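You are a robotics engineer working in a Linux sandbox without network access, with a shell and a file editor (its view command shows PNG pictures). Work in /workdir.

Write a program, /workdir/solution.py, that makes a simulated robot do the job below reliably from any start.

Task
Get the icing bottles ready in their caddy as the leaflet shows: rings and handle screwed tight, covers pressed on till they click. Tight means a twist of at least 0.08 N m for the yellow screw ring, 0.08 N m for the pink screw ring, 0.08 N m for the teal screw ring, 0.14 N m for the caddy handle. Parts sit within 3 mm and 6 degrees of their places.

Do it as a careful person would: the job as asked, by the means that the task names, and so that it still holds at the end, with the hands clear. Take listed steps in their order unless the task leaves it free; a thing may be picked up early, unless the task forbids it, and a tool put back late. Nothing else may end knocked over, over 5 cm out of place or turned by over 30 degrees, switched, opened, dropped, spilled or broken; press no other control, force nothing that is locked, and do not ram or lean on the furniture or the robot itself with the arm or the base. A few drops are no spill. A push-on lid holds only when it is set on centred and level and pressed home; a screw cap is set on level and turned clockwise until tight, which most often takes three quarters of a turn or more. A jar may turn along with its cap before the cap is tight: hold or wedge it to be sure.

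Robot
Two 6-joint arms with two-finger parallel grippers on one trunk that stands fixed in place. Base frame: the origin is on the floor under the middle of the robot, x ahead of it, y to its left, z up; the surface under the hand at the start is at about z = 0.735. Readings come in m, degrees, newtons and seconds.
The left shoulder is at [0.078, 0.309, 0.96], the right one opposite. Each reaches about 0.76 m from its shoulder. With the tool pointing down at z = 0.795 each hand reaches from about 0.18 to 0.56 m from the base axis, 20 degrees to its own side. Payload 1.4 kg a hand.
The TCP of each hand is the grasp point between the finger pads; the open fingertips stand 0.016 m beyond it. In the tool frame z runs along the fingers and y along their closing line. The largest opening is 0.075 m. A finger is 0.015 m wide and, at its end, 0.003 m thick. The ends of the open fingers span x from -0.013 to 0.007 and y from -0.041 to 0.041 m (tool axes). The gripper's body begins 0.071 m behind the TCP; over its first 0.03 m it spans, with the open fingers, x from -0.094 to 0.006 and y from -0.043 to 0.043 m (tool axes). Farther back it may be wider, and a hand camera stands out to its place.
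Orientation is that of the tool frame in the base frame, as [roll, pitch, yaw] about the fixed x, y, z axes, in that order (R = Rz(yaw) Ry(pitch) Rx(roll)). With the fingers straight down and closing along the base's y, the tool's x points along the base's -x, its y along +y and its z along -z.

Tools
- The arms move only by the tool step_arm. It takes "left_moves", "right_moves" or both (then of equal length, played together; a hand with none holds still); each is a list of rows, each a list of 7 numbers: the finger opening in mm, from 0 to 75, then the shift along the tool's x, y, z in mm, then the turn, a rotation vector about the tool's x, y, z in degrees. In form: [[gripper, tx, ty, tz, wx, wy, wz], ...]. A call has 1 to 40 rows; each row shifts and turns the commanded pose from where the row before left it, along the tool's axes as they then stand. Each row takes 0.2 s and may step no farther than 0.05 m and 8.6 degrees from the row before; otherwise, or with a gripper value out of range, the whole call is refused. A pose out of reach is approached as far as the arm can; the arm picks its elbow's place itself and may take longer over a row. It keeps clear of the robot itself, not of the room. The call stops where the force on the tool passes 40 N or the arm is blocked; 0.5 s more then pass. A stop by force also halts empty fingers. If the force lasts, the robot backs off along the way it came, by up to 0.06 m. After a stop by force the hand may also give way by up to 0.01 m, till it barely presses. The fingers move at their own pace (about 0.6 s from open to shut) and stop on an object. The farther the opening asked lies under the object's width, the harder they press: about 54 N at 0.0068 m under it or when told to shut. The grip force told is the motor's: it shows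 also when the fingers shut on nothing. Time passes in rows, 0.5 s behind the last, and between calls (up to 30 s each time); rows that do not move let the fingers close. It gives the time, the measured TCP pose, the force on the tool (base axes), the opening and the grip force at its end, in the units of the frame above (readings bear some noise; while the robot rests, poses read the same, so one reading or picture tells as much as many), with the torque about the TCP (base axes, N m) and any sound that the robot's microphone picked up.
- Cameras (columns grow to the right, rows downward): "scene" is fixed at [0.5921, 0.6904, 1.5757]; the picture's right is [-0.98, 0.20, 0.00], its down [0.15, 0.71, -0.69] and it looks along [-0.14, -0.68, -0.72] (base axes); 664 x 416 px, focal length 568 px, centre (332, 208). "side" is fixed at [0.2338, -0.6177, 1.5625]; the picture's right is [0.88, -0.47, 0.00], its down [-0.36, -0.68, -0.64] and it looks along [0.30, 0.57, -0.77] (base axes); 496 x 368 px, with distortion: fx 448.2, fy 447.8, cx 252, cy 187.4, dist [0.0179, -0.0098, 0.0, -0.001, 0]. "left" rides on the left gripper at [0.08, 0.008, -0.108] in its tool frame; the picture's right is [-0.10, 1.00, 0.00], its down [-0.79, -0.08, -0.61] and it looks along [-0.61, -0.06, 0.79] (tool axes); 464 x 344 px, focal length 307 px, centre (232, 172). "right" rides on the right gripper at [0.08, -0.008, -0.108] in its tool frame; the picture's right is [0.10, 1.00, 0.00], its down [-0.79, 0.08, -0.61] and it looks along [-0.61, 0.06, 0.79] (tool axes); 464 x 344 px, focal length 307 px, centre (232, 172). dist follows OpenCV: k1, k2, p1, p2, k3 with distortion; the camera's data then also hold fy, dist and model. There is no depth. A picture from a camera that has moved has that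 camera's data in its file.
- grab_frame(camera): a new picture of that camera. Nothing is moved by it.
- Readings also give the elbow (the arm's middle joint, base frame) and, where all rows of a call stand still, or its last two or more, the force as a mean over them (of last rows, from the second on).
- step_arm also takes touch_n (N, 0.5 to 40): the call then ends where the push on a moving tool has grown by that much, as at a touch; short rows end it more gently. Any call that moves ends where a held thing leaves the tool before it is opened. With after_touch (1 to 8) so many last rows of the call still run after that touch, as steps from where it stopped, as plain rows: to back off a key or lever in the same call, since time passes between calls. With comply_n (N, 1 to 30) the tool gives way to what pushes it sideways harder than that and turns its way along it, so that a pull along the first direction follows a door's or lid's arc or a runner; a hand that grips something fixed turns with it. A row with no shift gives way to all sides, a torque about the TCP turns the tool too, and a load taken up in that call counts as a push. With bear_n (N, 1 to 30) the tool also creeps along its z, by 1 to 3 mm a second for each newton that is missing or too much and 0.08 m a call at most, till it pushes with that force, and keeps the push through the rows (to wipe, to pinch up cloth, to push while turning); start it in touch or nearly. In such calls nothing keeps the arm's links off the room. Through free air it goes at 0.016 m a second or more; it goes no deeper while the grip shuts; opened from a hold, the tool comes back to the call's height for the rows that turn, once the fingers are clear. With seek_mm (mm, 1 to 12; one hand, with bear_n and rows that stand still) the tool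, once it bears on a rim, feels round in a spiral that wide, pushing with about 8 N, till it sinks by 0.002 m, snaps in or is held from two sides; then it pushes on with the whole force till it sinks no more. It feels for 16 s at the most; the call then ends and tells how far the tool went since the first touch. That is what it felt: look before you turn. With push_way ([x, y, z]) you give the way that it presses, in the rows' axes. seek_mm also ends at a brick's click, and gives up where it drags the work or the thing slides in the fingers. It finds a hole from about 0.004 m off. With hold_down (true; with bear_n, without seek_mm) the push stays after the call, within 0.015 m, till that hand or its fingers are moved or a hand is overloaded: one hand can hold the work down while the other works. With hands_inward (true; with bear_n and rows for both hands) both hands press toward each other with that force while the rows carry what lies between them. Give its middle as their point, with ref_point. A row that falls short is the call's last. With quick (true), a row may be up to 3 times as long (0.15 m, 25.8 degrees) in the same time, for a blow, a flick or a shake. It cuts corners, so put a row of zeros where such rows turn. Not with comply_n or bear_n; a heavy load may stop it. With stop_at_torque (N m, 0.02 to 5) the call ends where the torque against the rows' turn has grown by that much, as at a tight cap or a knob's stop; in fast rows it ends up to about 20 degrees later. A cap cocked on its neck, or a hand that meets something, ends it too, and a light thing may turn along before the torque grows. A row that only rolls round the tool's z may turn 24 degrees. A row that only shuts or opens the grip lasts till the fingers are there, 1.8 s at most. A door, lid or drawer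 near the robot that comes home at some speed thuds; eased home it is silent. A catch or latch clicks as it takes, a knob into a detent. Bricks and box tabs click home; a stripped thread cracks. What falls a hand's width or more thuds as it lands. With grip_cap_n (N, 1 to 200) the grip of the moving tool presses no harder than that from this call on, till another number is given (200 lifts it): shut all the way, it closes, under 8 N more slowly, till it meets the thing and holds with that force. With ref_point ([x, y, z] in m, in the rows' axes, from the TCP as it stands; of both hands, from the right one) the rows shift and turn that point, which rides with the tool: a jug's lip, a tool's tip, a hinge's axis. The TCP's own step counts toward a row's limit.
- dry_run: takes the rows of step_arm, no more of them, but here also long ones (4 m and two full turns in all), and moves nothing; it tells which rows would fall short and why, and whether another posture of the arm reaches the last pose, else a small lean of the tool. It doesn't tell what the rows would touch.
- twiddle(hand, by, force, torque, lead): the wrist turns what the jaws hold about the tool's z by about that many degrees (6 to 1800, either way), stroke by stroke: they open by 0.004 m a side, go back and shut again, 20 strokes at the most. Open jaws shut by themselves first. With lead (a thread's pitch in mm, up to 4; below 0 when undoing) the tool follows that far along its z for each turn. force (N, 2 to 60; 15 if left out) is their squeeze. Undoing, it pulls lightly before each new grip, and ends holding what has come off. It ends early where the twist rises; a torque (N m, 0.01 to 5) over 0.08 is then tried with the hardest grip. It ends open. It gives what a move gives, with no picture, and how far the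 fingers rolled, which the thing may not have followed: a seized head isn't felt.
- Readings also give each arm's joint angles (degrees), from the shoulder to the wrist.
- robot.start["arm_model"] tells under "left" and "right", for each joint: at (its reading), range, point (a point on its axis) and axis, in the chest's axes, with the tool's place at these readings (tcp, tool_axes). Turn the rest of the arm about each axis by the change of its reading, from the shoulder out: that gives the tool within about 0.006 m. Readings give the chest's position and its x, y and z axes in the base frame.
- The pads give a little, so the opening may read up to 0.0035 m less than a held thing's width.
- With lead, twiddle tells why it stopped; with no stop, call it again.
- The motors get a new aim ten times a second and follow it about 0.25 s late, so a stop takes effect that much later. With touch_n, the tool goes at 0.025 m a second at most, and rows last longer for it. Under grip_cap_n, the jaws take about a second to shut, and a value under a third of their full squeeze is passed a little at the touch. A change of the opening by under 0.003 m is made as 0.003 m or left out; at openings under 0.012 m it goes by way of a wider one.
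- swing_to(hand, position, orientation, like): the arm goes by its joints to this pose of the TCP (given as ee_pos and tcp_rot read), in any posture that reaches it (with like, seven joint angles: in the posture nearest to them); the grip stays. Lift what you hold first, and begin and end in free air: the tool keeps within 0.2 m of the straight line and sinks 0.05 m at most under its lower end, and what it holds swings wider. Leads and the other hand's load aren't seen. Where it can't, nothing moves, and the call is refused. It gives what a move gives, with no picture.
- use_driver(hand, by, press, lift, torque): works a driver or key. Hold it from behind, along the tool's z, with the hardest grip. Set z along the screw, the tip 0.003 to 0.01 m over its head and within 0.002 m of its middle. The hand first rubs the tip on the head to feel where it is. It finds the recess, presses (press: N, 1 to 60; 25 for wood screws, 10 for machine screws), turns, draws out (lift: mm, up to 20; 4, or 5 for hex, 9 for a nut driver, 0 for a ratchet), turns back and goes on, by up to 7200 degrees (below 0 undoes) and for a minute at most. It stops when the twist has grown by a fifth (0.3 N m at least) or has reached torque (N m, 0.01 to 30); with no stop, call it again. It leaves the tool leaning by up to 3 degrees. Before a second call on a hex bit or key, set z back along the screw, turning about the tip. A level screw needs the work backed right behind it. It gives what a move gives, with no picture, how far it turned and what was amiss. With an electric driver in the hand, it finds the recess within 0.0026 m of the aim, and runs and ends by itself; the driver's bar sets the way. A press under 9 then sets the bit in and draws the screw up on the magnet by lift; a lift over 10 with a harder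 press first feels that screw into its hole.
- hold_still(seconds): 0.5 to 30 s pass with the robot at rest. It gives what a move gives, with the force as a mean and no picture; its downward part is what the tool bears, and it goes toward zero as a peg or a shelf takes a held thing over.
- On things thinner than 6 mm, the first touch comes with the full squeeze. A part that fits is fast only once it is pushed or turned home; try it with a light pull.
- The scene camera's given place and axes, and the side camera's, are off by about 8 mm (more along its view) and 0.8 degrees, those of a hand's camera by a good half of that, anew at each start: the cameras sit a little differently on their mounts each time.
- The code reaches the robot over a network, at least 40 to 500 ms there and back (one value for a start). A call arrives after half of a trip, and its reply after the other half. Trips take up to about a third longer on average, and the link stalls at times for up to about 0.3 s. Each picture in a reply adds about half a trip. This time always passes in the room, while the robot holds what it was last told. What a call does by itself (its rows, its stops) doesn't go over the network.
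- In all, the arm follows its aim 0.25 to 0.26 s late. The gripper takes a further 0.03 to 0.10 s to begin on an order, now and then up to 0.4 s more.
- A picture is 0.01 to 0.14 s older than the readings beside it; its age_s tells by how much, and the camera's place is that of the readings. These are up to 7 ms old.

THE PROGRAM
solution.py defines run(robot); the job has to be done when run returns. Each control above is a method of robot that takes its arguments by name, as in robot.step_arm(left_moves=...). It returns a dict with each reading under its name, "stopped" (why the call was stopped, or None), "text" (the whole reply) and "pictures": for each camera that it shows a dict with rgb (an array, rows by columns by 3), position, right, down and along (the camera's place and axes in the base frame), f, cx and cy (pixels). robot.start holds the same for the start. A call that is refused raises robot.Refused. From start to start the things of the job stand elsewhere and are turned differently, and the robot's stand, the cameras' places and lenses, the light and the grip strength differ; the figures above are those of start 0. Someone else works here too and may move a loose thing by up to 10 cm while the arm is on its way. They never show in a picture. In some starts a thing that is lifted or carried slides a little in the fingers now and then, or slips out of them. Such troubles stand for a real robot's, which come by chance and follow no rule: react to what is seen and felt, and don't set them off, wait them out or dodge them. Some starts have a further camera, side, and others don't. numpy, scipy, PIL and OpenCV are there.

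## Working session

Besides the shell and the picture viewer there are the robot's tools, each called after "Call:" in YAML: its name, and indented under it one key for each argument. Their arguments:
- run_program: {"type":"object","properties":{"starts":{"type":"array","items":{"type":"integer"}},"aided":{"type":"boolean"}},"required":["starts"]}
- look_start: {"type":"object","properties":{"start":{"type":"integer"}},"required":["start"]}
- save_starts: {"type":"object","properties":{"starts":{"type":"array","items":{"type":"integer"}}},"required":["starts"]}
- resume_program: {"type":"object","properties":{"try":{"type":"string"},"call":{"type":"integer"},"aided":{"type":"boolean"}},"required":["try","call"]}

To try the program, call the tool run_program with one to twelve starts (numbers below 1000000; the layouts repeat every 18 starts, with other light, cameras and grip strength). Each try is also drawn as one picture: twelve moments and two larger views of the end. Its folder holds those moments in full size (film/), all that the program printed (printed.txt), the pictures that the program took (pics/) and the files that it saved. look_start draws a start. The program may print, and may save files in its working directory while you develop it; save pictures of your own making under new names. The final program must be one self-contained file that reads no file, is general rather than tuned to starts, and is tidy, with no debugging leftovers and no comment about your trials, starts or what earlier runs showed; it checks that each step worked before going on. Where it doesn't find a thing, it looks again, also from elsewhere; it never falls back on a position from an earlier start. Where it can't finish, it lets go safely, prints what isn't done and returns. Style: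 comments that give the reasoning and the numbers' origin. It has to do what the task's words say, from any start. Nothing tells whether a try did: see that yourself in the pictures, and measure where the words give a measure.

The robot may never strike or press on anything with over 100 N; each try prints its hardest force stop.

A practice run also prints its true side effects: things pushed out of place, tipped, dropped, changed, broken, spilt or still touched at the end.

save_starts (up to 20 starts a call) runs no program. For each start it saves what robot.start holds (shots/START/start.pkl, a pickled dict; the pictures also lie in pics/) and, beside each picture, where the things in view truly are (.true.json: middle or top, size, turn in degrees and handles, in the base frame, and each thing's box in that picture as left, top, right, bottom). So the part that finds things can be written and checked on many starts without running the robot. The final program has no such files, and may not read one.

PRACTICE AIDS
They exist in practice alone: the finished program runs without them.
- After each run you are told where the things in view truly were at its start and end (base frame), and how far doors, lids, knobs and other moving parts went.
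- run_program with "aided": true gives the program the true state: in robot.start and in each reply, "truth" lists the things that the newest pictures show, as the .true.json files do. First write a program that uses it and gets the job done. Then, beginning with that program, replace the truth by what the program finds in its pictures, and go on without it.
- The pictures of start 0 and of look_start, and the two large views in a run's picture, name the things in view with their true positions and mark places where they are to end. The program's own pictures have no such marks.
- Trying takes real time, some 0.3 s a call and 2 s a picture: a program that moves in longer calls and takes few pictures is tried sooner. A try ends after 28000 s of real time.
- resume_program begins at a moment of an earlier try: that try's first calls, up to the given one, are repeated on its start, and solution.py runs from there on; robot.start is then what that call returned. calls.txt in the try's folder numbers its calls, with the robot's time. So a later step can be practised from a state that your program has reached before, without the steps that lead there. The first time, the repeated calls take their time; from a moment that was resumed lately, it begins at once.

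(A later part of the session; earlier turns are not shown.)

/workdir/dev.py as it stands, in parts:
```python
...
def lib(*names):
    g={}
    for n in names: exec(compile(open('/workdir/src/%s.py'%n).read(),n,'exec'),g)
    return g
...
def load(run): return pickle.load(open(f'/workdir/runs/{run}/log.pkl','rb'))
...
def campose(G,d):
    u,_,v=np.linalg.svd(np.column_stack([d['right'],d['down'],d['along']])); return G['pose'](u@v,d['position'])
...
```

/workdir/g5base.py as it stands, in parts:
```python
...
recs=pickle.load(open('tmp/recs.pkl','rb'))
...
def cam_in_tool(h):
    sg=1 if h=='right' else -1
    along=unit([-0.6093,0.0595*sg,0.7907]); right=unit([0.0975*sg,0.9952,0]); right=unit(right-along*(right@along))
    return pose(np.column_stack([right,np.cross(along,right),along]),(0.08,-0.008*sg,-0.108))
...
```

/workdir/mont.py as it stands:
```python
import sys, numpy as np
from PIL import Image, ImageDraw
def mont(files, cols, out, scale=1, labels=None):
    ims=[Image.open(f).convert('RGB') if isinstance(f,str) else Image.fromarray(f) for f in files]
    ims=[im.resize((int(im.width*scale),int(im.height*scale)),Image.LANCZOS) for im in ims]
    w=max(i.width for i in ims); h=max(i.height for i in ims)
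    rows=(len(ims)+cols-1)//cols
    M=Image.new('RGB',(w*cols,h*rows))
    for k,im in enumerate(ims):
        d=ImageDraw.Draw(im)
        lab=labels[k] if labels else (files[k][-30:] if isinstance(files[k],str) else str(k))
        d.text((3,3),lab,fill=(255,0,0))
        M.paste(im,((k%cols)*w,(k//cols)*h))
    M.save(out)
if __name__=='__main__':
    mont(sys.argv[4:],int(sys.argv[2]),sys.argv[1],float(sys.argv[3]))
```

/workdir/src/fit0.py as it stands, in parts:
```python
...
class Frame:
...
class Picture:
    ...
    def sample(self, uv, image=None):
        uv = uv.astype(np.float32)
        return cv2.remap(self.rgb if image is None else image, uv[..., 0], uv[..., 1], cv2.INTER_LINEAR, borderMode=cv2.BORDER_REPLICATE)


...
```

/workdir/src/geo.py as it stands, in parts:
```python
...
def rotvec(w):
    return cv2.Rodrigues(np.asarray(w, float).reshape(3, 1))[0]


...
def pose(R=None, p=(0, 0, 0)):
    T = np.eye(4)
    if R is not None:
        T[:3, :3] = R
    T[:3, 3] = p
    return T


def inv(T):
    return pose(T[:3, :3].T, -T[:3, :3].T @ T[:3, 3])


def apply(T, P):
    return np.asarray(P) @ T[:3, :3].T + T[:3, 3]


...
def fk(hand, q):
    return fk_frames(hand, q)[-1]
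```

View /workdir/tmp/a.png

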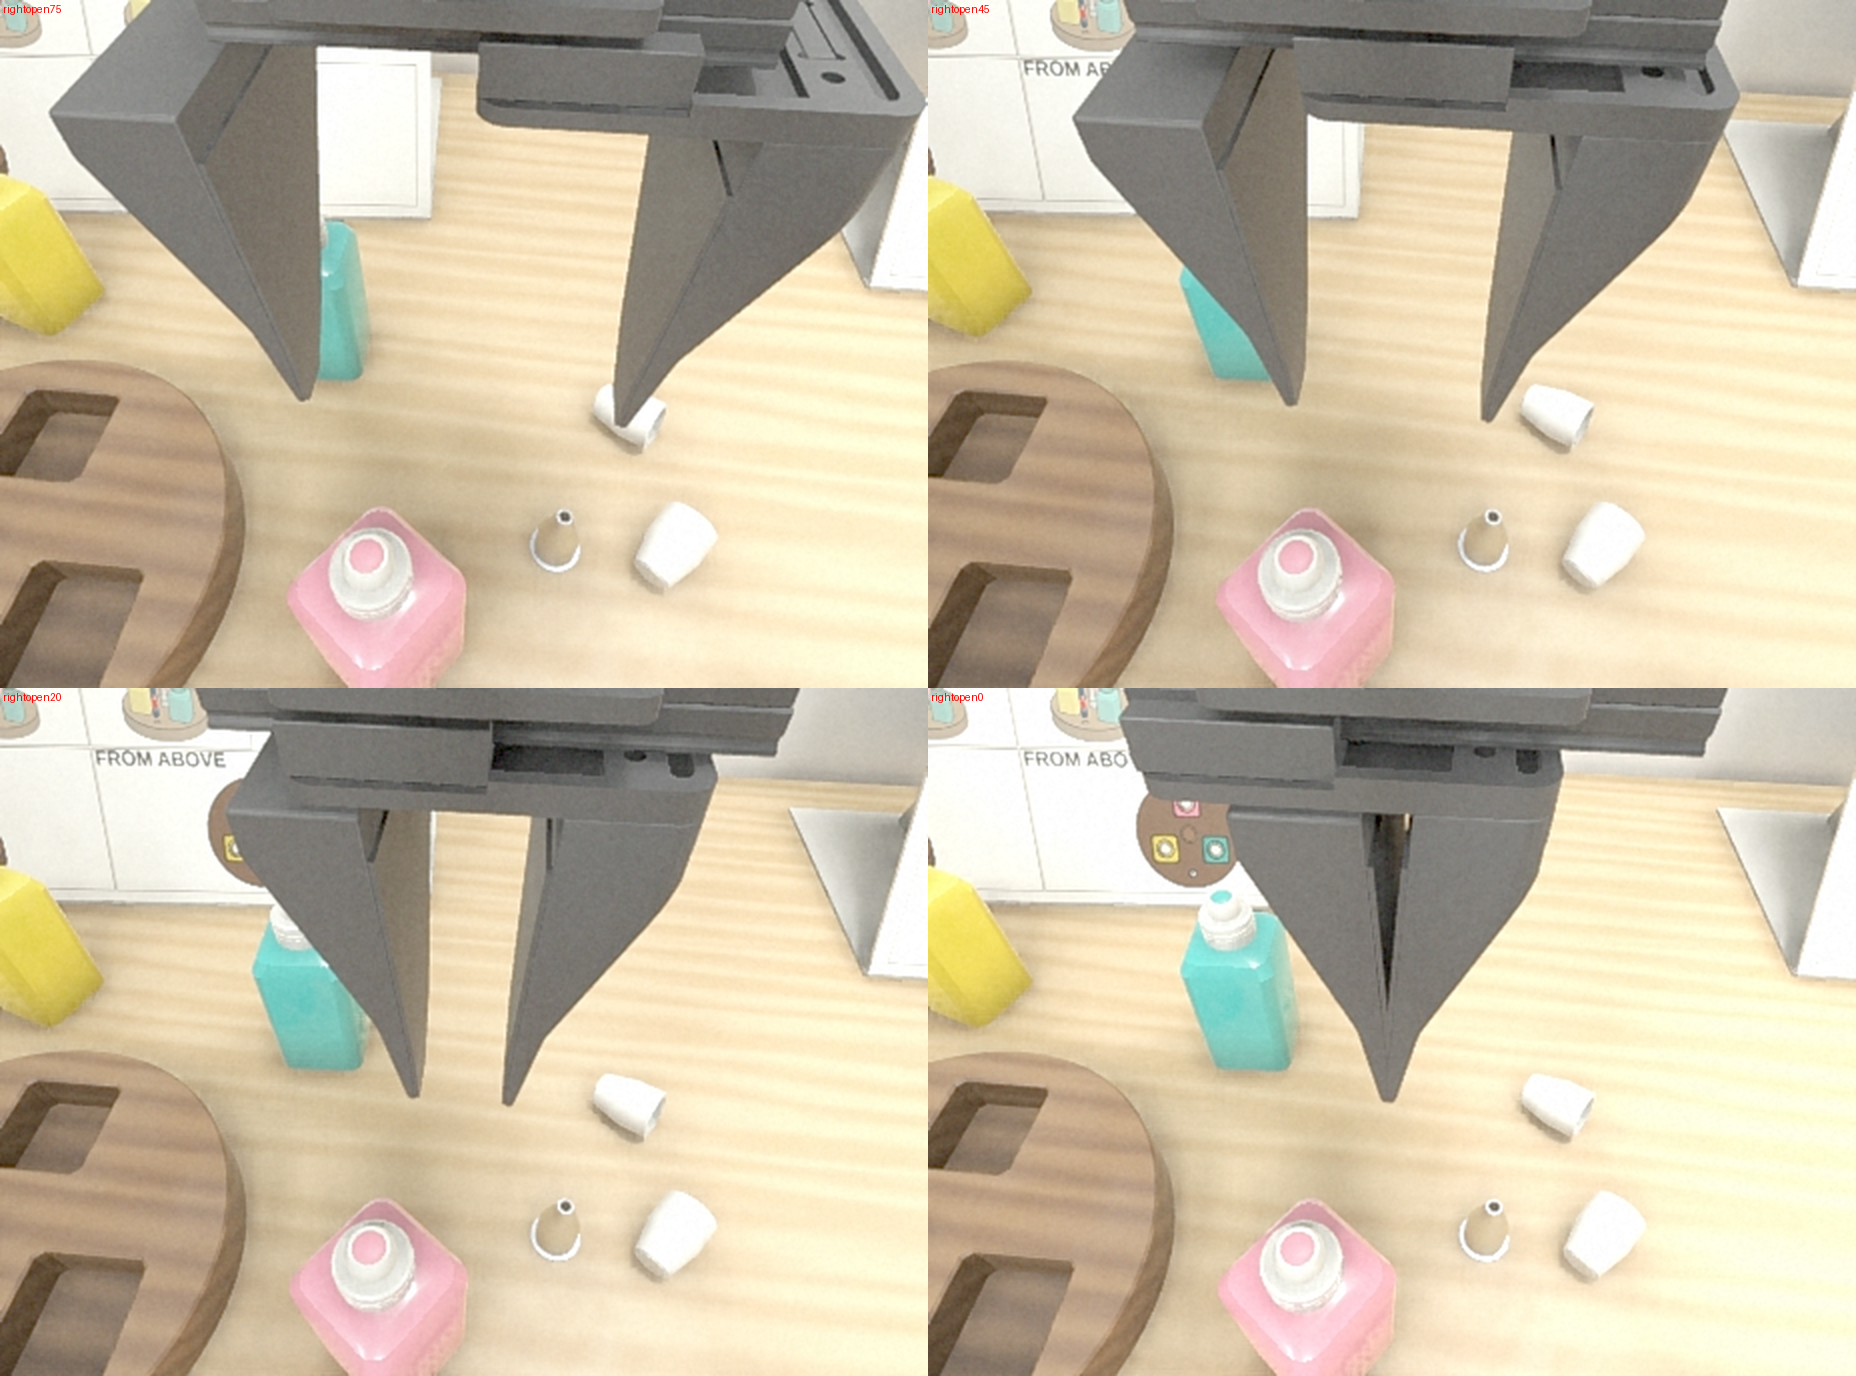

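View /workdir/tmp/b.png

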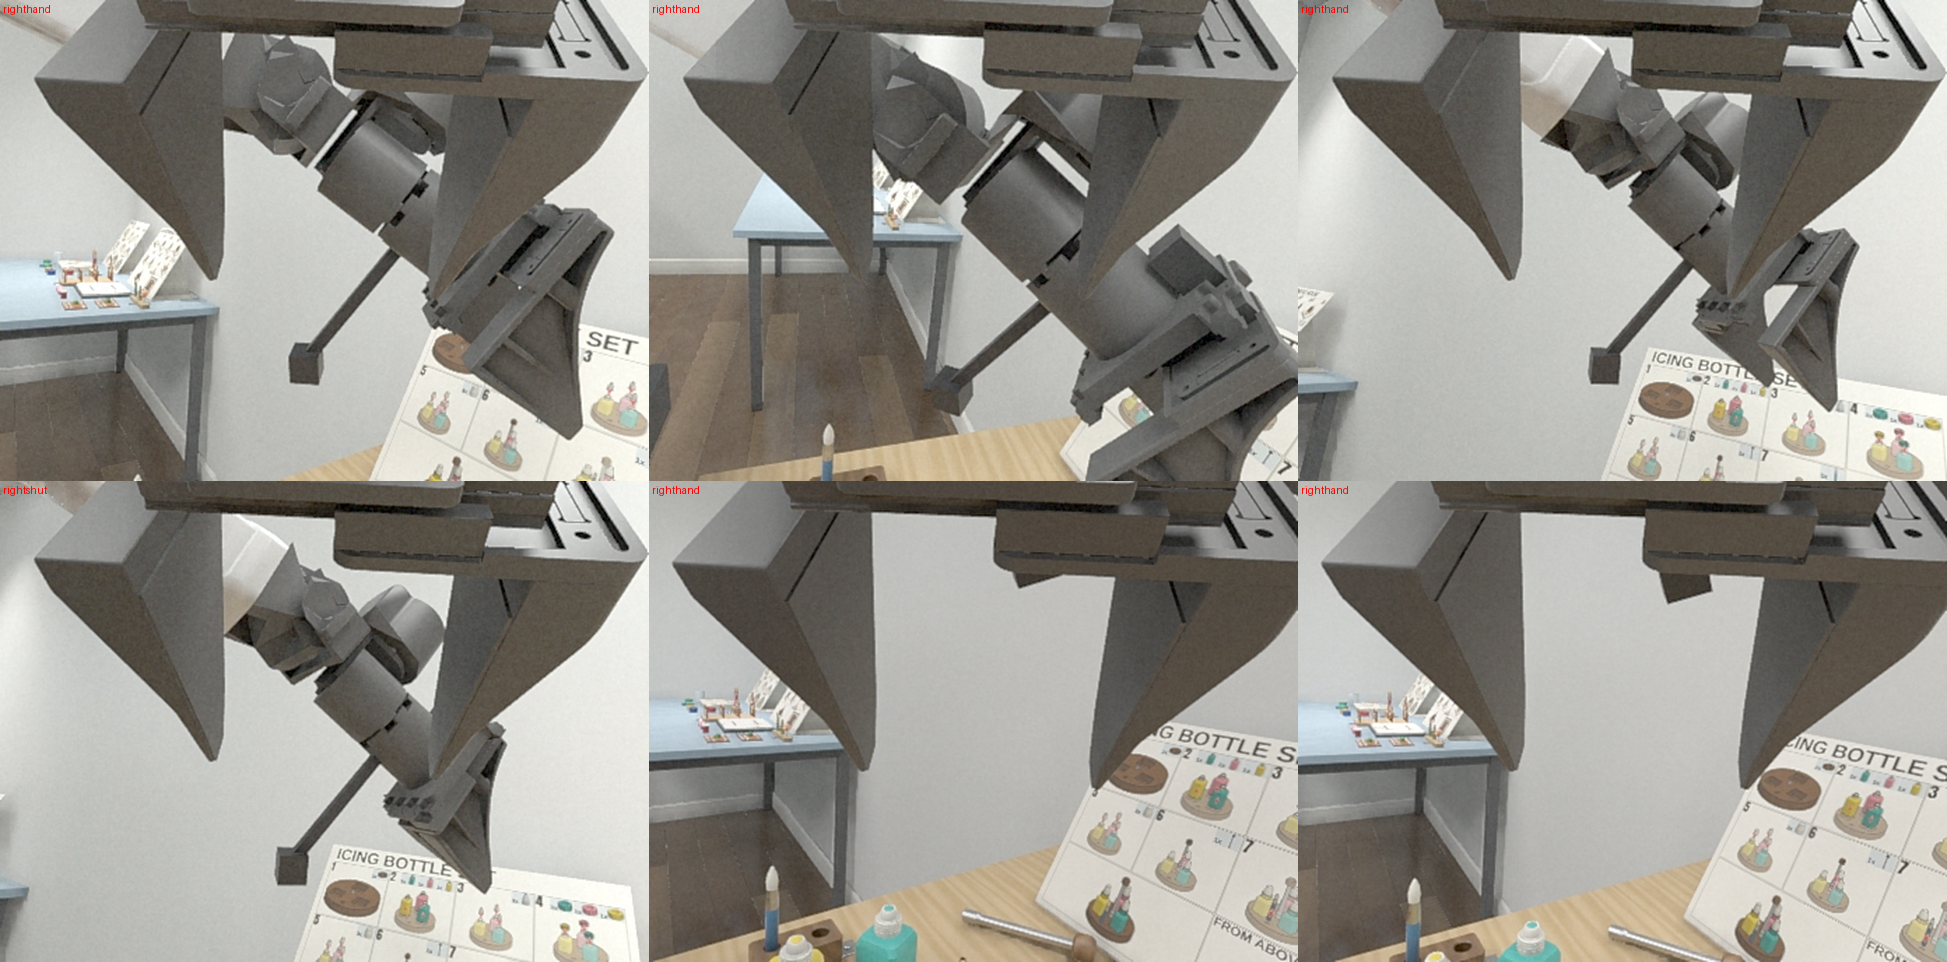

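```bash
cd /workdir && cat g5base.py g6.py g7.py && cat > x1.py <<'E'
# extract compact data from the big logs
from dev import *
out={}
for s in (12,1,3,7):
    L=load(f'005_start{s}'); recs=[]; last=None; cmd=None
    st=L[0][2]
    for i,l in enumerate(L):
        if l[0]=='step_arm': last=l[2]
        if l[0]=='note' and l[1]=='cmd': cmd=l[2]
        if l[0]=='note' and l[1]=='snap' and l[2].startswith('open'):
            (h,d),=L[i+1][2]['pictures'].items()
            recs.append((h,last[h+'_width'],d))
    out[s]=(st,recs)
    print(s,[(h,w) for h,w,d in recs])
pickle.dump(out,open('tmp/fingers.pkl','wb'))
print(st.keys()); print({k:v for k,v in st['pictures']['left'].items() if k!='rgb'})
E
python3 x1.py
```

```text
from dev import *
from scipy.optimize import least_squares
G=lib('geo','fit0'); globals().update(G)
recs=pickle.load(open('tmp/recs.pkl','rb'))
np.set_printoptions(precision=2)
CAD={12:(0.332,0.055),1:(0.44,0.035),3:(0.427,0.005),7:(0.44,-0.065)}
def cam_in_tool(h):
    sg=1 if h=='right' else -1
    along=unit([-0.6093,0.0595*sg,0.7907]); right=unit([0.0975*sg,0.9952,0]); right=unit(right-along*(right@along))
    return pose(np.column_stack([right,np.cross(along,right),along]),(0.08,-0.008*sg,-0.108))
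def tw(x): return pose(rotvec(np.array(x[3:6])*DEG),np.array(x[:3])*MM)
def grav(h,q):
    F=fk_frames(h,q); s=SIDE[h]
    axes=[F[0][:3,2]*s,F[1][:3,1],F[2][:3,1],F[3][:3,1],-s*F[4][:3,0],-s*F[5][:3,2]]
    coms=[(1,1.4,(0,0,0.13)),(2,1.0,(0.12,0,0.05)),(3,0.45,(0,0,-0.05)),(4,0.4,(0,0,-0.01)),(5,0.6,(-0.005,0,-0.08))]
    return np.array([sum(np.cross(apply(F[k],c)-F[j][:3,3],(0,0,-9.8*m))@axes[j] for k,m,c in coms if k>=j) for j in range(6)])
from dev import *
from scipy.optimize import least_squares
G=lib('geo','fit0'); globals().update(G)
recs=pickle.load(open('tmp/recs.pkl','rb'))
np.set_printoptions(precision=2)
CAD={12:(0.332,0.055),1:(0.44,0.035),3:(0.427,0.005),7:(0.44,-0.065)}
def cam_in_tool(h):
    sg=1 if h=='right' else -1
    along=unit([-0.6093,0.0595*sg,0.7907]); right=unit([0.0975*sg,0.9952,0]); right=unit(right-along*(right@along))
    return pose(np.column_stack([right,np.cross(along,right),along]),(0.08,-0.008*sg,-0.108))
def tw(x): return pose(rotvec(np.array(x[3:6])*DEG),np.array(x[:3])*MM)
def grav(h,q):
    F=fk_frames(h,q); s=SIDE[h]
    axes=[F[0][:3,2]*s,F[1][:3,1],F[2][:3,1],F[3][:3,1],-s*F[4][:3,0],-s*F[5][:3,2]]
    coms=[(1,1.4,(0,0,0.13)),(2,1.0,(0.12,0,0.05)),(3,0.45,(0,0,-0.05)),(4,0.4,(0,0,-0.01)),(5,0.6,(-0.005,0,-0.08))]
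    return np.array([sum(np.cross(apply(F[k],c)-F[j][:3,3],(0,0,-9.8*m))@axes[j] for k,m,c in coms if k>=j) for j in range(6)])
for s in (12,1,3,7):
 for h in ('left','right'):
  R=[r for r in recs if r['s']==s and r['h']==h and r['tag']=='rand' and r['sc']>0.7]
  st=load('005_start%d'%s)[0][2]
  M0=inv(pose(Rotation.from_euler('xyz',st[h+'_tcp_rot'],degrees=True).as_matrix(),st[h+'_ee_pos']))@campose(G,st['pictures'][h])
  dd=np.array([np.degrees(ik(h,r['C']@inv(M0))-ik(h,r['read'])) for r in R]); 
  for r in R:
      r['qq']=ik(h,r['C']@inv(M0)); r['g']=grav(h,r['qq']); r['dir']=np.clip((ik(h,r['cmd'])-r['qq'])/(0.3*DEG),-1,1)
  qm=np.mean([r['qq'] for r in R],0)
  c=np.r_[CAD[s],0.76]
  def res(x,mode,prior=True):
    out=[]
    for r in R:
        q=r['qq']+x[:6]*DEG
        if 's' in mode: q=q+x[33:39]*DEG*(r['qq']-qm)
        if 'c' in mode: q=q+x[39:45]*DEG*(r['qq']-qm)**2
        if 'g' in mode: q=q+x[12:18]*DEG*r['g']
        if 'b' in mode: q=q-x[18:24]*DEG*r['dir']
        T=pose(p=c)@tw(np.r_[x[24:26],0,0,0,x[26]])@pose(p=-c)@fk(h,q)@tw(x[6:12])@M0
        if 'B' in mode: T=pose(p=BASE[h])@tw(x[27:33])@pose(p=-BASE[h])@T
        E=T@inv(r['true'])
        out.append(np.r_[(apply(E,c)-c)/MM,logrot(E[:3,:3])/DEG*4])
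    out=np.array(out)
    if not prior: return out
    return np.r_[out.ravel(),x[:6]/3,x[6:9]/5,x[9:12]/4,x[12:18]/0.5,x[18:24]/0.5,x[24:26]/0.5,x[26]/0.3,x[27:30]/5,x[30:33]/1,x[33:45]/3]
  print('==',s,h,len(R))
  for mode in ('bs','bsc'):
    x=least_squares(res,np.zeros(45),args=(mode,),loss='soft_l1').x; o=res(x,mode,False)
    print(mode,'rms',o.std(0)/[1,1,1,4,4,4],'off',x[:6],'mount',x[6:12])
    print('     s',x[33:39],'c',x[39:45],'b',x[18:24])
from g5base import *
for s in (12,1,3,7):
 for h in ('left','right'):
  R=[r for r in recs if r['s']==s and r['h']==h and r['tag']=='rand' and r['sc']>0.7]
  st=load('005_start%d'%s)[0][2]
  M0=inv(pose(Rotation.from_euler('xyz',st[h+'_tcp_rot'],degrees=True).as_matrix(),st[h+'_ee_pos']))@campose(G,st['pictures'][h])
  for r in R:
      r['qq']=ik(h,r['C']@inv(M0)); r['g']=grav(h,r['qq']); r['dir']=np.clip((ik(h,r['cmd'])-r['qq'])/(0.3*DEG),-1,1)
  c=np.r_[CAD[s],0.76]
  def res(x,prior=True):
    out=[]
    for r in R:
        T=fk(h,r['qq']+x[:6]*DEG-x[9:15]*DEG*r['dir'])@tw(np.r_[0,0,0,x[6:9]])@M0
        out.append(logrot(T[:3,:3]@r['true'][:3,:3].T)/DEG)
    out=np.array(out)
    return np.r_[out.ravel()/0.2,x[:9]/5,x[9:]/0.3] if prior else out
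  x=least_squares(res,np.zeros(15)).x; o=res(x,False)
  print(s,h,o.std(0),x[:9],x[9:])
  if (s,h) in((12,'left'),(3,'left')):
    for r,e in sorted(zip(R,o),key=lambda t:t[0]['qq'][5]):
        T=r['true']@inv(M0); P=r['C']@inv(M0)
        print('  ',np.degrees(r['qq']).round(),e,'tcp err',(T[:3,3]-P[:3,3])*1000,'rot',logrot(T[:3,:3]@P[:3,:3].T)/DEG,'%.2f'%r['sc'])
12 [('left', 0.0751), ('left', 0.0598), ('left', 0.0449), ('left', 0.0299), ('left', 0.0201), ('left', 0.0119), ('left', 0.0), ('left', 0.0751), ('right', 0.0751), ('right', 0.0598), ('right', 0.0449), ('right', 0.0299), ('right', 0.0201), ('right', 0.0119), ('right', 0.0), ('right', 0.0751)]
1 [('left', 0.0749), ('left', 0.06), ('left', 0.0451), ('left', 0.03), ('left', 0.0199), ('left', 0.012), ('left', 0.0), ('left', 0.0744), ('right', 0.0749), ('right', 0.06), ('right', 0.0451), ('right', 0.03), ('right', 0.0199), ('right', 0.012), ('right', 0.0), ('right', 0.0744)]
3 [('left', 0.075), ('left', 0.06), ('left', 0.045), ('left', 0.03), ('left', 0.0199), ('left', 0.012), ('left', 0.0), ('left', 0.075), ('right', 0.075), ('right', 0.06), ('right', 0.045), ('right', 0.03), ('right', 0.0199), ('right', 0.012), ('right', 0.0), ('right', 0.075)]
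7 [('left', 0.075), ('left', 0.06), ('left', 0.045), ('left', 0.03), ('left', 0.0199), ('left', 0.012), ('left', 0.0), ('left', 0.075), ('right', 0.075), ('right', 0.06), ('right', 0.045), ('right', 0.03), ('right', 0.0199), ('right', 0.012), ('right', 0.0), ('right', 0.0745)]
dict_keys(['stopped', 'text', 'time_s', 'left_ee_pos', 'left_tcp_rot', 'left_contact_force', 'left_wrist_torque', 'left_width', 'left_grip_force', 'left_joint angles', 'left_elbow', 'right_ee_pos', 'right_tcp_rot', 'right_contact_force', 'right_wrist_torque', 'right_width', 'right_grip_force', 'right_joint angles', 'right_elbow', 'chest position', 'chest axes', 'truth', 'pictures', 'arm_model'])
{'position': array([0.188, 0.061, 1.066]), 'right': array([0.113, 0.994, 0.004]), 'down': array([ 0.769, -0.09 ,  0.632]), 'along': array([ 0.628, -0.068, -0.775]), 'f': 306.9, 'cx': 232.0, 'cy': 172.0, 'age_s': 0.112}
```

```bash
cd /workdir && cat > f1.py <<'E'
from dev import *
from scipy.optimize import least_squares
G=lib('geo','fit0'); globals().update(G)
D=pickle.load(open('tmp/fingers.pkl','rb'))
def rp(r,h): return pose(Rotation.from_euler('xyz',r[h+'_tcp_rot'],degrees=True).as_matrix(),r[h+'_ee_pos'])
def tw(x): return pose(rotvec(np.array(x[3:6])*DEG),np.array(x[:3])*MM)
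groups=[]
for s,(st,recs) in D.items():
    for h in('left','right'):
        M0=inv(rp(st,h))@campose(G,st['pictures'][h])
        groups.append(dict(s=s,h=h,M0=M0,pics=[(w,Picture(d,Frame(M0))) for hh,w,d in recs if hh==h][:5]))
for s in range(18):
    if s in D: continue
    st=pickle.load(open(f'shots/{s}/start.pkl','rb'))
    for h in('left','right'):
        M0=inv(rp(st,h))@campose(G,st['pictures'][h])
        groups.append(dict(s=s,h=h,M0=M0,pics=[(st[h+'_width'],Picture(st['pictures'][h],Frame(M0)))]))
g=[g for g in groups if g['s']==1 and g['h']=='right'][0]
w,pic=g['pics'][0]
def onplane(X,Y,ax,val):
    d=pic.ray(np.array([463.25-X/2,343.25-Y/2])); o=pic.frame.T[:3,3]; return (o+d*(val-o[ax])/d[ax])*1000
for p in [(298,400),(312,398),(250,330),(75,160),(50,113),(175,122),(200,165),(617,425),(628,425),(680,358),(860,213),(925,110),(730,195),(765,142)]: print(p,onplane(*p,0,0.006))
for p in [(312,398),(322,345),(320,250),(317,50)]: print(p,onplane(*p,1,0.0375))
for p in [(617,425),(615,375),(630,260),(648,135)]: print(p,onplane(*p,1,-0.0375))
for g in groups: print(g['s'],g['h'],g['M0'][:3,3]*1000,g['M0'][:3,2],g['pics'][0][1].f)
pickle.dump([(g['s'],g['h'],g['M0'],[(w,dict(rgb=p.raw,f=p.f,cx=p.c[0]+.5,cy=p.c[1]+.5)) for w,p in g['pics']]) for g in groups],open('tmp/fg.pkl','wb'))
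E
python3 f1.py
```

```text
(298, 400) [ 6.    38.096 13.332]
(312, 398) [ 6.    34.493 11.922]
(250, 330) [  6.     42.394 -11.989]
(75, 160) [  6.     58.633 -50.973]
(50, 113) [  6.     58.213 -58.841]
(175, 122) [  6.     40.017 -58.554]
(200, 165) [  6.     38.882 -51.481]
(617, 425) [  6.    -35.137  12.398]
(628, 425) [  6.   -37.49  12.  ]
(680, 358) [  6.    -41.853 -13.78 ]
(860, 213) [  6.    -56.864 -50.265]
(925, 110) [  6.    -56.603 -66.176]
(730, 195) [  6.    -38.322 -51.972]
(765, 142) [  6.    -39.853 -60.635]
(312, 398) [ 0.828 37.5   20.403]
(322, 345) [-12.601  37.5    16.323]
(320, 250) [-26.065  37.5    -3.956]
(317, 50) [-51.208  37.5   -40.256]
(617, 425) [ -0.31  -37.5    22.787]
(615, 375) [-14.337 -37.5    21.564]
(630, 260) [-32.13  -37.5    -1.905]
(648, 135) [-47.961 -37.5   -26.004]
12 left [  79.393    7.893 -108.202] [-0.61  -0.061  0.79 ] 306.9
12 right [  78.718   -7.367 -107.779] [-0.609  0.058  0.791] 306.9
1 left [  79.311    7.621 -108.142] [-0.61  -0.058  0.79 ] 306.9
1 right [  78.839   -7.856 -107.518] [-0.609  0.061  0.791] 306.9
3 left [  78.858    7.184 -108.682] [-0.61  -0.057  0.79 ] 306.9
3 right [  78.188   -8.123 -107.949] [-0.609  0.06   0.791] 306.9
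7 left [  80.68     7.427 -108.591] [-0.61  -0.061  0.79 ] 306.9
7 right [  81.107   -8.987 -108.042] [-0.609  0.059  0.791] 306.9
0 left [  80.008    6.88  -108.703] [-0.61  -0.059  0.79 ] 306.9
0 right [  79.662   -9.185 -108.196] [-0.609  0.06   0.791] 306.9
2 left [  80.464    7.596 -108.547] [-0.609 -0.058  0.791] 306.9
2 right [  80.978   -8.247 -107.736] [-0.608  0.061  0.791] 306.9
4 left [  79.962    7.035 -108.573] [-0.609 -0.059  0.791] 306.9
4 right [  79.484   -8.99  -108.144] [-0.609  0.06   0.791] 306.9
5 left [  79.133    7.83  -108.43 ] [-0.609 -0.057  0.791] 306.9
5 right [  79.33    -7.406 -107.832] [-0.61  0.06  0.79] 306.9
6 left [  78.733    7.232 -106.563] [-0.609 -0.059  0.791] 306.9
6 right [  80.244   -8.567 -108.074] [-0.609  0.06   0.791] 306.9
8 left [  78.902    7.783 -108.891] [-0.608 -0.06   0.792] 306.9
8 right [  81.197   -7.756 -106.03 ] [-0.607  0.058  0.792] 306.9
9 left [  80.197    7.694 -108.301] [-0.609 -0.059  0.791] 306.9
9 right [  81.164   -8.447 -107.925] [-0.609  0.061  0.791] 306.9
10 left [  80.036    7.347 -108.473] [-0.609 -0.062  0.791] 306.9
10 right [  81.028   -8.351 -107.758] [-0.61   0.059  0.791] 306.9
11 left [  79.31     8.233 -108.282] [-0.61 -0.06  0.79] 306.9
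11 right [  78.461   -7.003 -107.816] [-0.61   0.059  0.79 ] 306.9
13 left [  80.083    8.676 -108.645] [-0.611 -0.06   0.79 ] 306.9
13 right [  80.644   -6.402 -108.112] [-0.61   0.059  0.79 ] 306.9
14 left [  80.53     8.089 -108.507] [-0.607 -0.06   0.792] 306.9
14 right [  81.604   -8.161 -107.815] [-0.608  0.06   0.792] 306.9
15 left [  79.222    7.773 -108.468] [-0.61  -0.059  0.791] 306.9
15 right [  78.626   -7.718 -108.183] [-0.609  0.061  0.791] 306.9
16 left [  78.537    7.857 -108.57 ] [-0.609 -0.059  0.791] 306.9
16 right [  78.512   -7.204 -107.907] [-0.61  0.06  0.79] 306.9
17 left [  78.954    8.036 -108.585] [-0.609 -0.059  0.791] 306.9
17 right [  78.502   -7.369 -107.768] [-0.609  0.06   0.791] 306.9
```

```bash
cd /workdir && cat > f2.py <<'E'
from g5base import *
def rp(r,h): return pose(Rotation.from_euler('xyz',r[h+'_tcp_rot'],degrees=True).as_matrix(),r[h+'_ee_pos'])
np.set_printoptions(precision=2)
for s in (7,3):
    L=load('005_start%d'%s); st=L[0][2]
    print(list(st['pictures']['left']['position']),list(st['pictures']['left']['along']),st['chest position'],st['chest axes'])
    rows={'left':[],'right':[]}
    for i,l in enumerate(L):
        if l[0]=='step_arm': last=l[2]
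        if l[0]=='grab_frame':
            (h,d),=l[2]['pictures'].items()
            T=rp(last,h); C=campose(G,d); q=np.radians(np.array(last[h+'_joint angles'])[[0,1,3,4,5,6]])
            rows[h].append((T,C,q,L[i-1][2],last['chest position']))
    for h in rows:
        A=np.vstack([np.hstack([T[:3,:3],np.eye(3)]) for T,C,q,t,_ in rows[h]]); b=np.concatenate([C[:3,3]-T[:3,3] for T,C,q,t,_ in rows[h]])*1000
        x=least_squares(lambda x:A@x-b,np.zeros(6),loss='cauchy',f_scale=0.2).x
        print(s,h,'mount',x[:3],'base',x[3:],'med',np.median(np.abs(A@x-b)))
        E=np.array([(T[:3,3]-fk(h,q)[:3,3])*1000 for T,C,q,t,_ in rows[h]]); print('  read-fk(q)',E.mean(0),E.std(0))
        E=np.array([(C[:3,3]-(fk(h,q)@cam_in_tool(h))[:3,3])*1000 for T,C,q,t,_ in rows[h]]); print('  cam-fk(q)',np.median(E,0),E.std(0))
        print('  open',[ (inv(T)@C)[:3,3]*1000 for T,C,q,t,_ in rows[h] if t.startswith('open')][1:4])
        print('  chest',np.array([r[4] for r in rows[h]]).std(0)*1000)
E
python3 f2.py
```

```text
[np.float64(0.1876), np.float64(0.0608), np.float64(1.0664)] [np.float64(0.6285), np.float64(-0.0682), np.float64(-0.7747)] [-0.0, 0.0001, 0.9601] [[1.0, 0.0, 0.0], [0.0, 1.0, 0.0], [0.0, 0.0, 1.0]]
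7 left mount [  80.25    7.8  -105.61] base [-0.68 -0.37  3.07] med 0.18822442753813817
  read-fk(q) [-0.03 -0.03 -0.03] [0.24 0.24 0.3 ]
  cam-fk(q) [-0.61 -0.8   0.66] [1.12 0.73 0.67]
  open [array([  80.77,    7.4 , -108.47]), array([  80.45,    7.51, -108.82]), array([  80.35,    7.57, -108.77])]
  chest [0.01 0.01 0.  ]
7 right mount [  80.12   -7.92 -108.94] base [-0.67 -0.74 -0.93] med 0.22473674220152873
  read-fk(q) [ 0.   -0.    0.03] [0.23 0.22 0.22]
  cam-fk(q) [-0.99 -0.89 -0.  ] [1.44 0.8  0.83]
  open [array([  80.51,   -8.71, -108.01]), array([  80.62,   -8.71, -108.17]), array([  80.69,   -8.66, -108.22])]
  chest [0.01 0.01 0.  ]
[np.float64(0.2283), np.float64(0.1422), np.float64(1.108)] [np.float64(0.6189), np.float64(-0.0737), np.float64(-0.782)] [-0.0001, -0.0001, 0.96] [[1.0, 0.0004, 0.0], [-0.0004, 1.0, 0.0], [0.0, 0.0, 1.0]]
3 left mount [  80.32    6.69 -104.34] base [1.18 0.64 4.29] med 0.22884578494831942
  read-fk(q) [ 0.    0.02 -0.01] [0.22 0.2  0.25]
  cam-fk(q) [ 0.85 -0.66  0.63] [1.25 1.01 0.56]
  open [array([  78.74,    7.59, -108.46]), array([  78.9 ,    7.09, -108.58]), array([  78.9 ,    7.19, -108.58])]
  chest [0.01 0.   0.  ]
3 right mount [  79.88   -7.4  -105.78] base [ 1.5  -1.01  2.13] med 0.19334080538848042
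  read-fk(q) [-0.03  0.01 -0.  ] [0.24 0.22 0.25]
  cam-fk(q) [ 1.58 -0.13  0.03] [1.4  0.96 0.72]
  open [array([  78.2 ,   -8.3 , -107.53]), array([  78.21,   -8.26, -107.63]), array([  78.31,   -8.56, -107.83])]
  chest [0.01 0.   0.  ]
```

```bash
cd /workdir && cat > f1.py <<'E'
from g5base import *
from scipy.sparse import lil_matrix
FG=pickle.load(open('tmp/fg.pkl','rb'))
groups=[dict(s=s,h=h,M0=cam_in_tool(h),pics=[(w,Picture(d,Frame(np.eye(4)))) for w,d in pics]) for s,h,M,pics in FG]
# wire: (x,t,z) from inner base, round the tip, to the outer base
W=np.array([(-55,1,-40),(-40,0.5,-22),(-24,0,-1),(-9,0,16),(6,0,16),(6,2.5,16),(6,6.5,-11),(6,22,-49)],float)
def wire(W,s,w): return np.column_stack([W[:,0],s*(W[:,1]+w*500),W[:,2]])*MM
def proj(P,M,k=0):
    Q=apply(inv(M),P); return Q[:,:2]/Q[:,2:]*306.9*(1+k)+(231.5,171.5)
X=np.zeros((len(groups),7))
def measure(reach):
    data=[]
    for gi,g in enumerate(groups):
        M=g['M0']@tw(X[gi])
        for w,pic in g['pics']:
            lum=pic.rgb.mean(2)
            for s in(1,-1):
                uv=proj(wire(W,s,w),M,X[gi,6]/100)
                for k in range(len(W)-1):
                    e=uv[k+1]-uv[k]; L=np.linalg.norm(e); n=s*np.array([e[1],-e[0]])/L*-1
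                    t=np.arange(1.0,L-1,2.0)/L if L>5 else np.array([0.5])
                    p=uv[k]+t[:,None]*e; ss=np.arange(-reach-1,reach+1.1,0.25)
                    line=pic.sample(p[:,None]+n*ss[:,None],lum); d=line[:,4:]-line[:,:-4]
                    j=d.argmax(1).clip(1,d.shape[1]-2); i=np.arange(len(j)); a,b,c=d[i,j-1],d[i,j],d[i,j+1]
                    at=ss[2:-2][j]+0.25*np.clip(0.5*(a-c)/np.minimum(a-2*b+c,-1e-6),-1,1)
                    okk=(b>18)&(line[:,0]<110)
                    data.append((gi,w,s,k,(p+n*at[:,None])[okk]))
    return data
free=[(0,0),(0,1),(1,0),(1,1),(2,0),(2,1),(2,2),(3,0),(3,2),(5,1),(6,0),(6,1),(6,2),(7,0),(7,1)]
W0=W.copy()
def resid(W,X,data):
    out=[];cache={}
    for gi,w,s,k,p in data:
        if (gi,w,s) not in cache: cache[gi,w,s]=proj(wire(W,s,w),groups[gi]['M0']@tw(X[gi]),X[gi,6]/100)
        uv=cache[gi,w,s]; e=uv[k+1]-uv[k]; out.append((p-uv[k])@np.array([e[1],-e[0]])/np.linalg.norm(e))
    return np.concatenate(out)
sx=np.array([4,4,5,.5,.5,.5,0.02])
for it,reach in enumerate([22,16,12,8,6,4,3,3,2,2,2]):
    data=measure(reach); gid=np.concatenate([np.full(len(d[4]),d[0]) for d in data])
    for sub in range(2):
        r=resid(W,X,data); wt=1/(1+(r/(reach*0.25))**2)/0.5**2/4
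        J=np.zeros((len(r),X.size+len(free)))
        for a in range(7):
            Y=X.copy(); Y[:,a]+=0.01; J[np.arange(len(r)),gid*7+a]=(resid(W,Y,data)-r)/0.01
        for j,f in enumerate(free):
            V=W.copy(); V[f]+=0.01; J[:,X.size+j]=(resid(V,X,data)-r)/0.01
        sig=np.r_[np.tile(sx,len(X)),np.full(len(free),0.01 if it<3 else 3)]; cur=np.r_[X.ravel(),[W[f]-W0[f] for f in free]]
        H=J.T@(J*wt[:,None])+np.diag(1/sig**2); d=np.linalg.solve(H,-J.T@(wt*r)-cur/sig**2)
        X+=d[:X.size].reshape(X.shape)
        for j,f in enumerate(free): W[f]+=d[X.size+j]
    print(reach,np.median(np.abs(r)),len(r))
print(W); print('mean',X.mean(0),'sd',X.std(0)); sd=np.sqrt(np.diag(np.linalg.inv(H))); print(sd[:7],sd[70:77],sd[X.size:])
for g,x in list(zip(groups,X))[:14]: print(g['s'],g['h'],x)
pickle.dump((W,{(g['s'],g['h']):g['M0']@tw(x) for g,x in zip(groups,X)}),open('tmp/mounts.pkl','wb'))
ims=[]
for gi in (0,3,9,12):
    g=groups[gi]; w,pic=g['pics'][0]; im=cv2.resize((255*(pic.raw/255.)**0.6).astype('uint8'),None,fx=2,fy=2,interpolation=cv2.INTER_CUBIC)
    for s in(1,-1): cv2.polylines(im,[((proj(wire(W,s,w),g['M0']@tw(X[gi]))*2+0.5)*16).astype(np.int32)],False,(255,0,0),1,cv2.LINE_AA,4)
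    ims.append(np.ascontiguousarray(im[::-1,::-1][:460]))
mont(ims,2,'tmp/a.png')
E
time python3 f1.py
```

```text
22 7.0186105193077175 1287
16 5.219660473797693 1524
12 4.095438519387154 1773
8 2.1733855123290704 1542
6 1.2633034769354325 1975
4 0.8940363965198149 2123
3 0.6965573936644087 2088
3 0.640460012744887 2114
2 0.5247340586374221 2008
2 0.4959599724104412 2004
2 0.47788087621436787 2025
[[-55.51   1.14 -40.  ]
 [-36.62  -3.89 -22.  ]
 [-15.29   1.08   2.11]
 [-18.18   0.    18.44]
 [  6.     0.    16.  ]
 [  6.     0.96  16.  ]
 [ -2.04   0.04  -4.88]
 [  1.16  23.15 -49.  ]]
mean [-0.11  1.81  2.41 -0.07  0.02  0.07  0.  ] sd [ 3.46 14.24  8.73  0.55  0.17  0.38  0.  ]
[0.82 1.14 0.49 0.46 0.33 0.22 0.02] [1.26 1.16 1.24 0.46 0.47 0.48 0.02] [2.02 0.54 1.29 0.26 0.88 0.35 1.28 0.5  0.79 0.08 0.5  0.09 0.6  0.96 1.13]
12 left [ -2.47 -19.69   2.68   0.67   0.18   0.54   0.  ]
12 right [ -2.22  -5.64 -11.81  -0.03  -0.06  -0.69  -0.  ]
1 left [ 1.69  8.39 15.75 -0.85  0.38  0.54  0.  ]
1 right [  2.8  -24.41 -14.2    1.26  -0.28  -0.78  -0.  ]
3 left [ 0.96  8.67 -7.94 -0.29  0.12 -0.15 -0.  ]
3 right [ 4.13  6.07 14.67 -0.34 -0.05  1.05  0.  ]
7 left [ -2.27 -34.42   0.1    1.28   0.02   0.56  -0.  ]
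7 right [-2.49 16.28  1.87 -0.57 -0.1  -0.17  0.  ]
0 left [ 1.82  5.49 21.17 -0.16  0.29  0.9   0.  ]
0 right [ 5.8  11.39 13.51 -0.47  0.34  0.09  0.  ]
2 left [ 0.36  8.87 -2.22 -0.34  0.02 -0.06 -0.  ]
2 right [ 2.02  0.36  8.15 -0.    0.07 -0.09  0.  ]
4 left [-3.96  7.65  4.57 -0.24 -0.13  0.16  0.  ]
4 right [ 8.96 14.72  7.2  -0.57  0.39 -0.04  0.  ]
real	0m9.490s
user	0m11.392s
sys	0m0.217s
```

View /workdir/tmp/a.png

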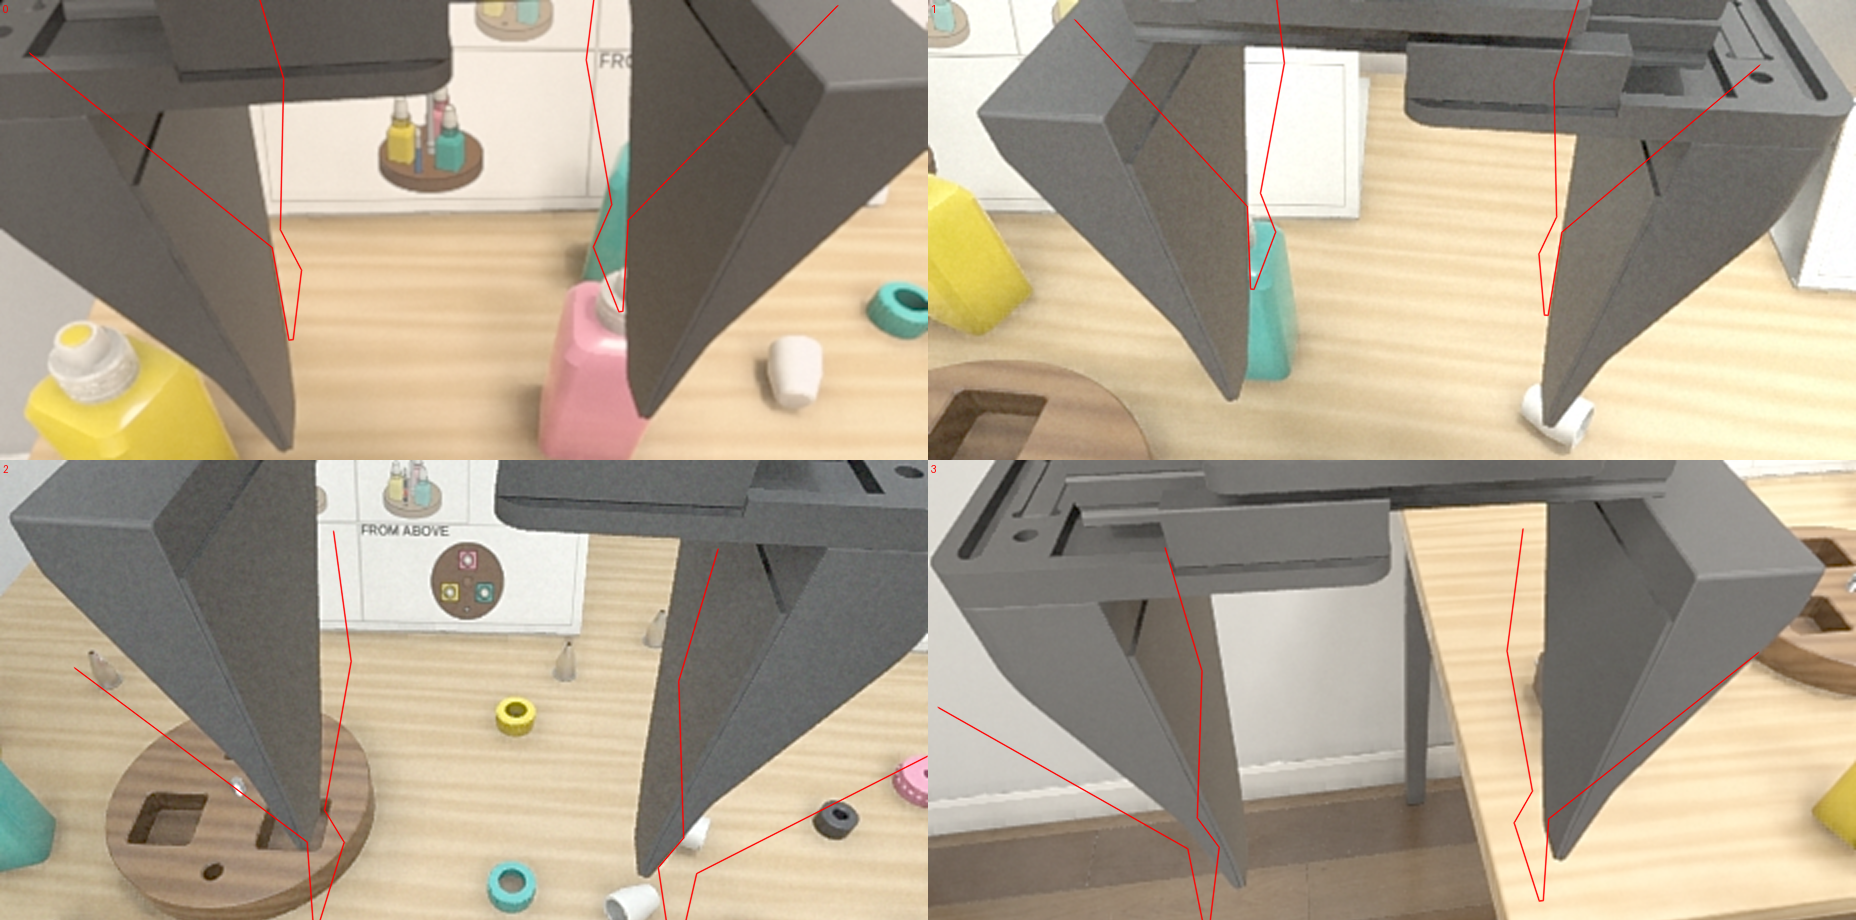

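```bash
cd /workdir && sed -i 's|n=s\*np.array(\[e\[1\],-e\[0\]\])/L\*-1|n=s*np.array([e[1],-e[0]])/L|' f1.py && sed -i 's/enumerate(\[22,16,12,8,6,4,3,3,2,2,2\])/enumerate([30,22,16,12,8,6,4,3,3,2,2,2])/' f1.py && time python3 f1.py
```

```text
30 0.7517707643775032 17364
22 0.4027973401401334 19187
16 0.36830154965859796 19866
12 0.17343154968501956 20273
8 0.14698555299202304 20370
6 0.14874287801810965 20658
4 0.14844936662499347 20621
3 0.1468494335118394 20554
3 0.14683343024850345 20555
2 0.14540008919088981 20489
2 0.14575584599063615 20491
2 0.14486173274109604 20489
[[-56.15   2.73 -40.  ]
 [-39.41   1.56 -22.  ]
 [-18.02   0.11   1.9 ]
 [ -4.85   0.    15.89]
 [  6.     0.    16.  ]
 [  6.     2.81  16.  ]
 [  6.13   7.54 -11.01]
 [  6.28  23.26 -49.  ]]
mean [ 0.31 -0.67  1.35  0.02  0.02 -0.05  0.  ] sd [2.33 2.72 5.48 0.3  0.19 0.27 0.  ]
[0.12 0.21 0.16 0.1  0.05 0.03 0.02] [0.61 0.33 0.23 0.16 0.22 0.1  0.02] [0.58 0.13 0.27 0.04 0.39 0.03 0.45 0.17 0.2  0.04 0.11 0.05 0.18 0.14 0.1 ]
12 left [ 0.63  2.5  11.65  0.06 -0.16  0.14  0.  ]
12 right [-3.77  0.42  2.13 -0.09  0.08  0.21  0.  ]
1 left [-3.81 -1.4  -3.24 -0.03 -0.49  0.09 -0.  ]
1 right [ 0.62 -1.1  -6.6  -0.41 -0.31  0.14 -0.  ]
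3 left [-0.56  0.98 -7.5  -0.12  0.19 -0.14 -0.  ]
3 right [ 2.66  2.11 -0.34 -0.16 -0.19  0.49  0.  ]
7 left [-0.11  0.08  3.85 -0.11  0.23 -0.45  0.  ]
7 right [ 2.49  2.19  3.47 -0.05  0.11 -0.02 -0.  ]
0 left [ 0.86 -3.39  0.9  -0.16 -0.01 -0.05  0.  ]
0 right [ 2.07 -2.85  3.82  0.35  0.09 -0.    0.  ]
2 left [ 3.05 -0.79 -0.29  0.32  0.03 -0.54 -0.  ]
2 right [ 0.77 -4.5  11.44  0.55 -0.17  0.24  0.  ]
4 left [ 1.52  0.09 -5.06  0.1   0.06  0.07 -0.  ]
4 right [ 3.79  1.43 -0.92  0.09 -0.09 -0.35 -0.  ]
real	0m10.895s
user	0m13.737s
sys	0m0.383s
```

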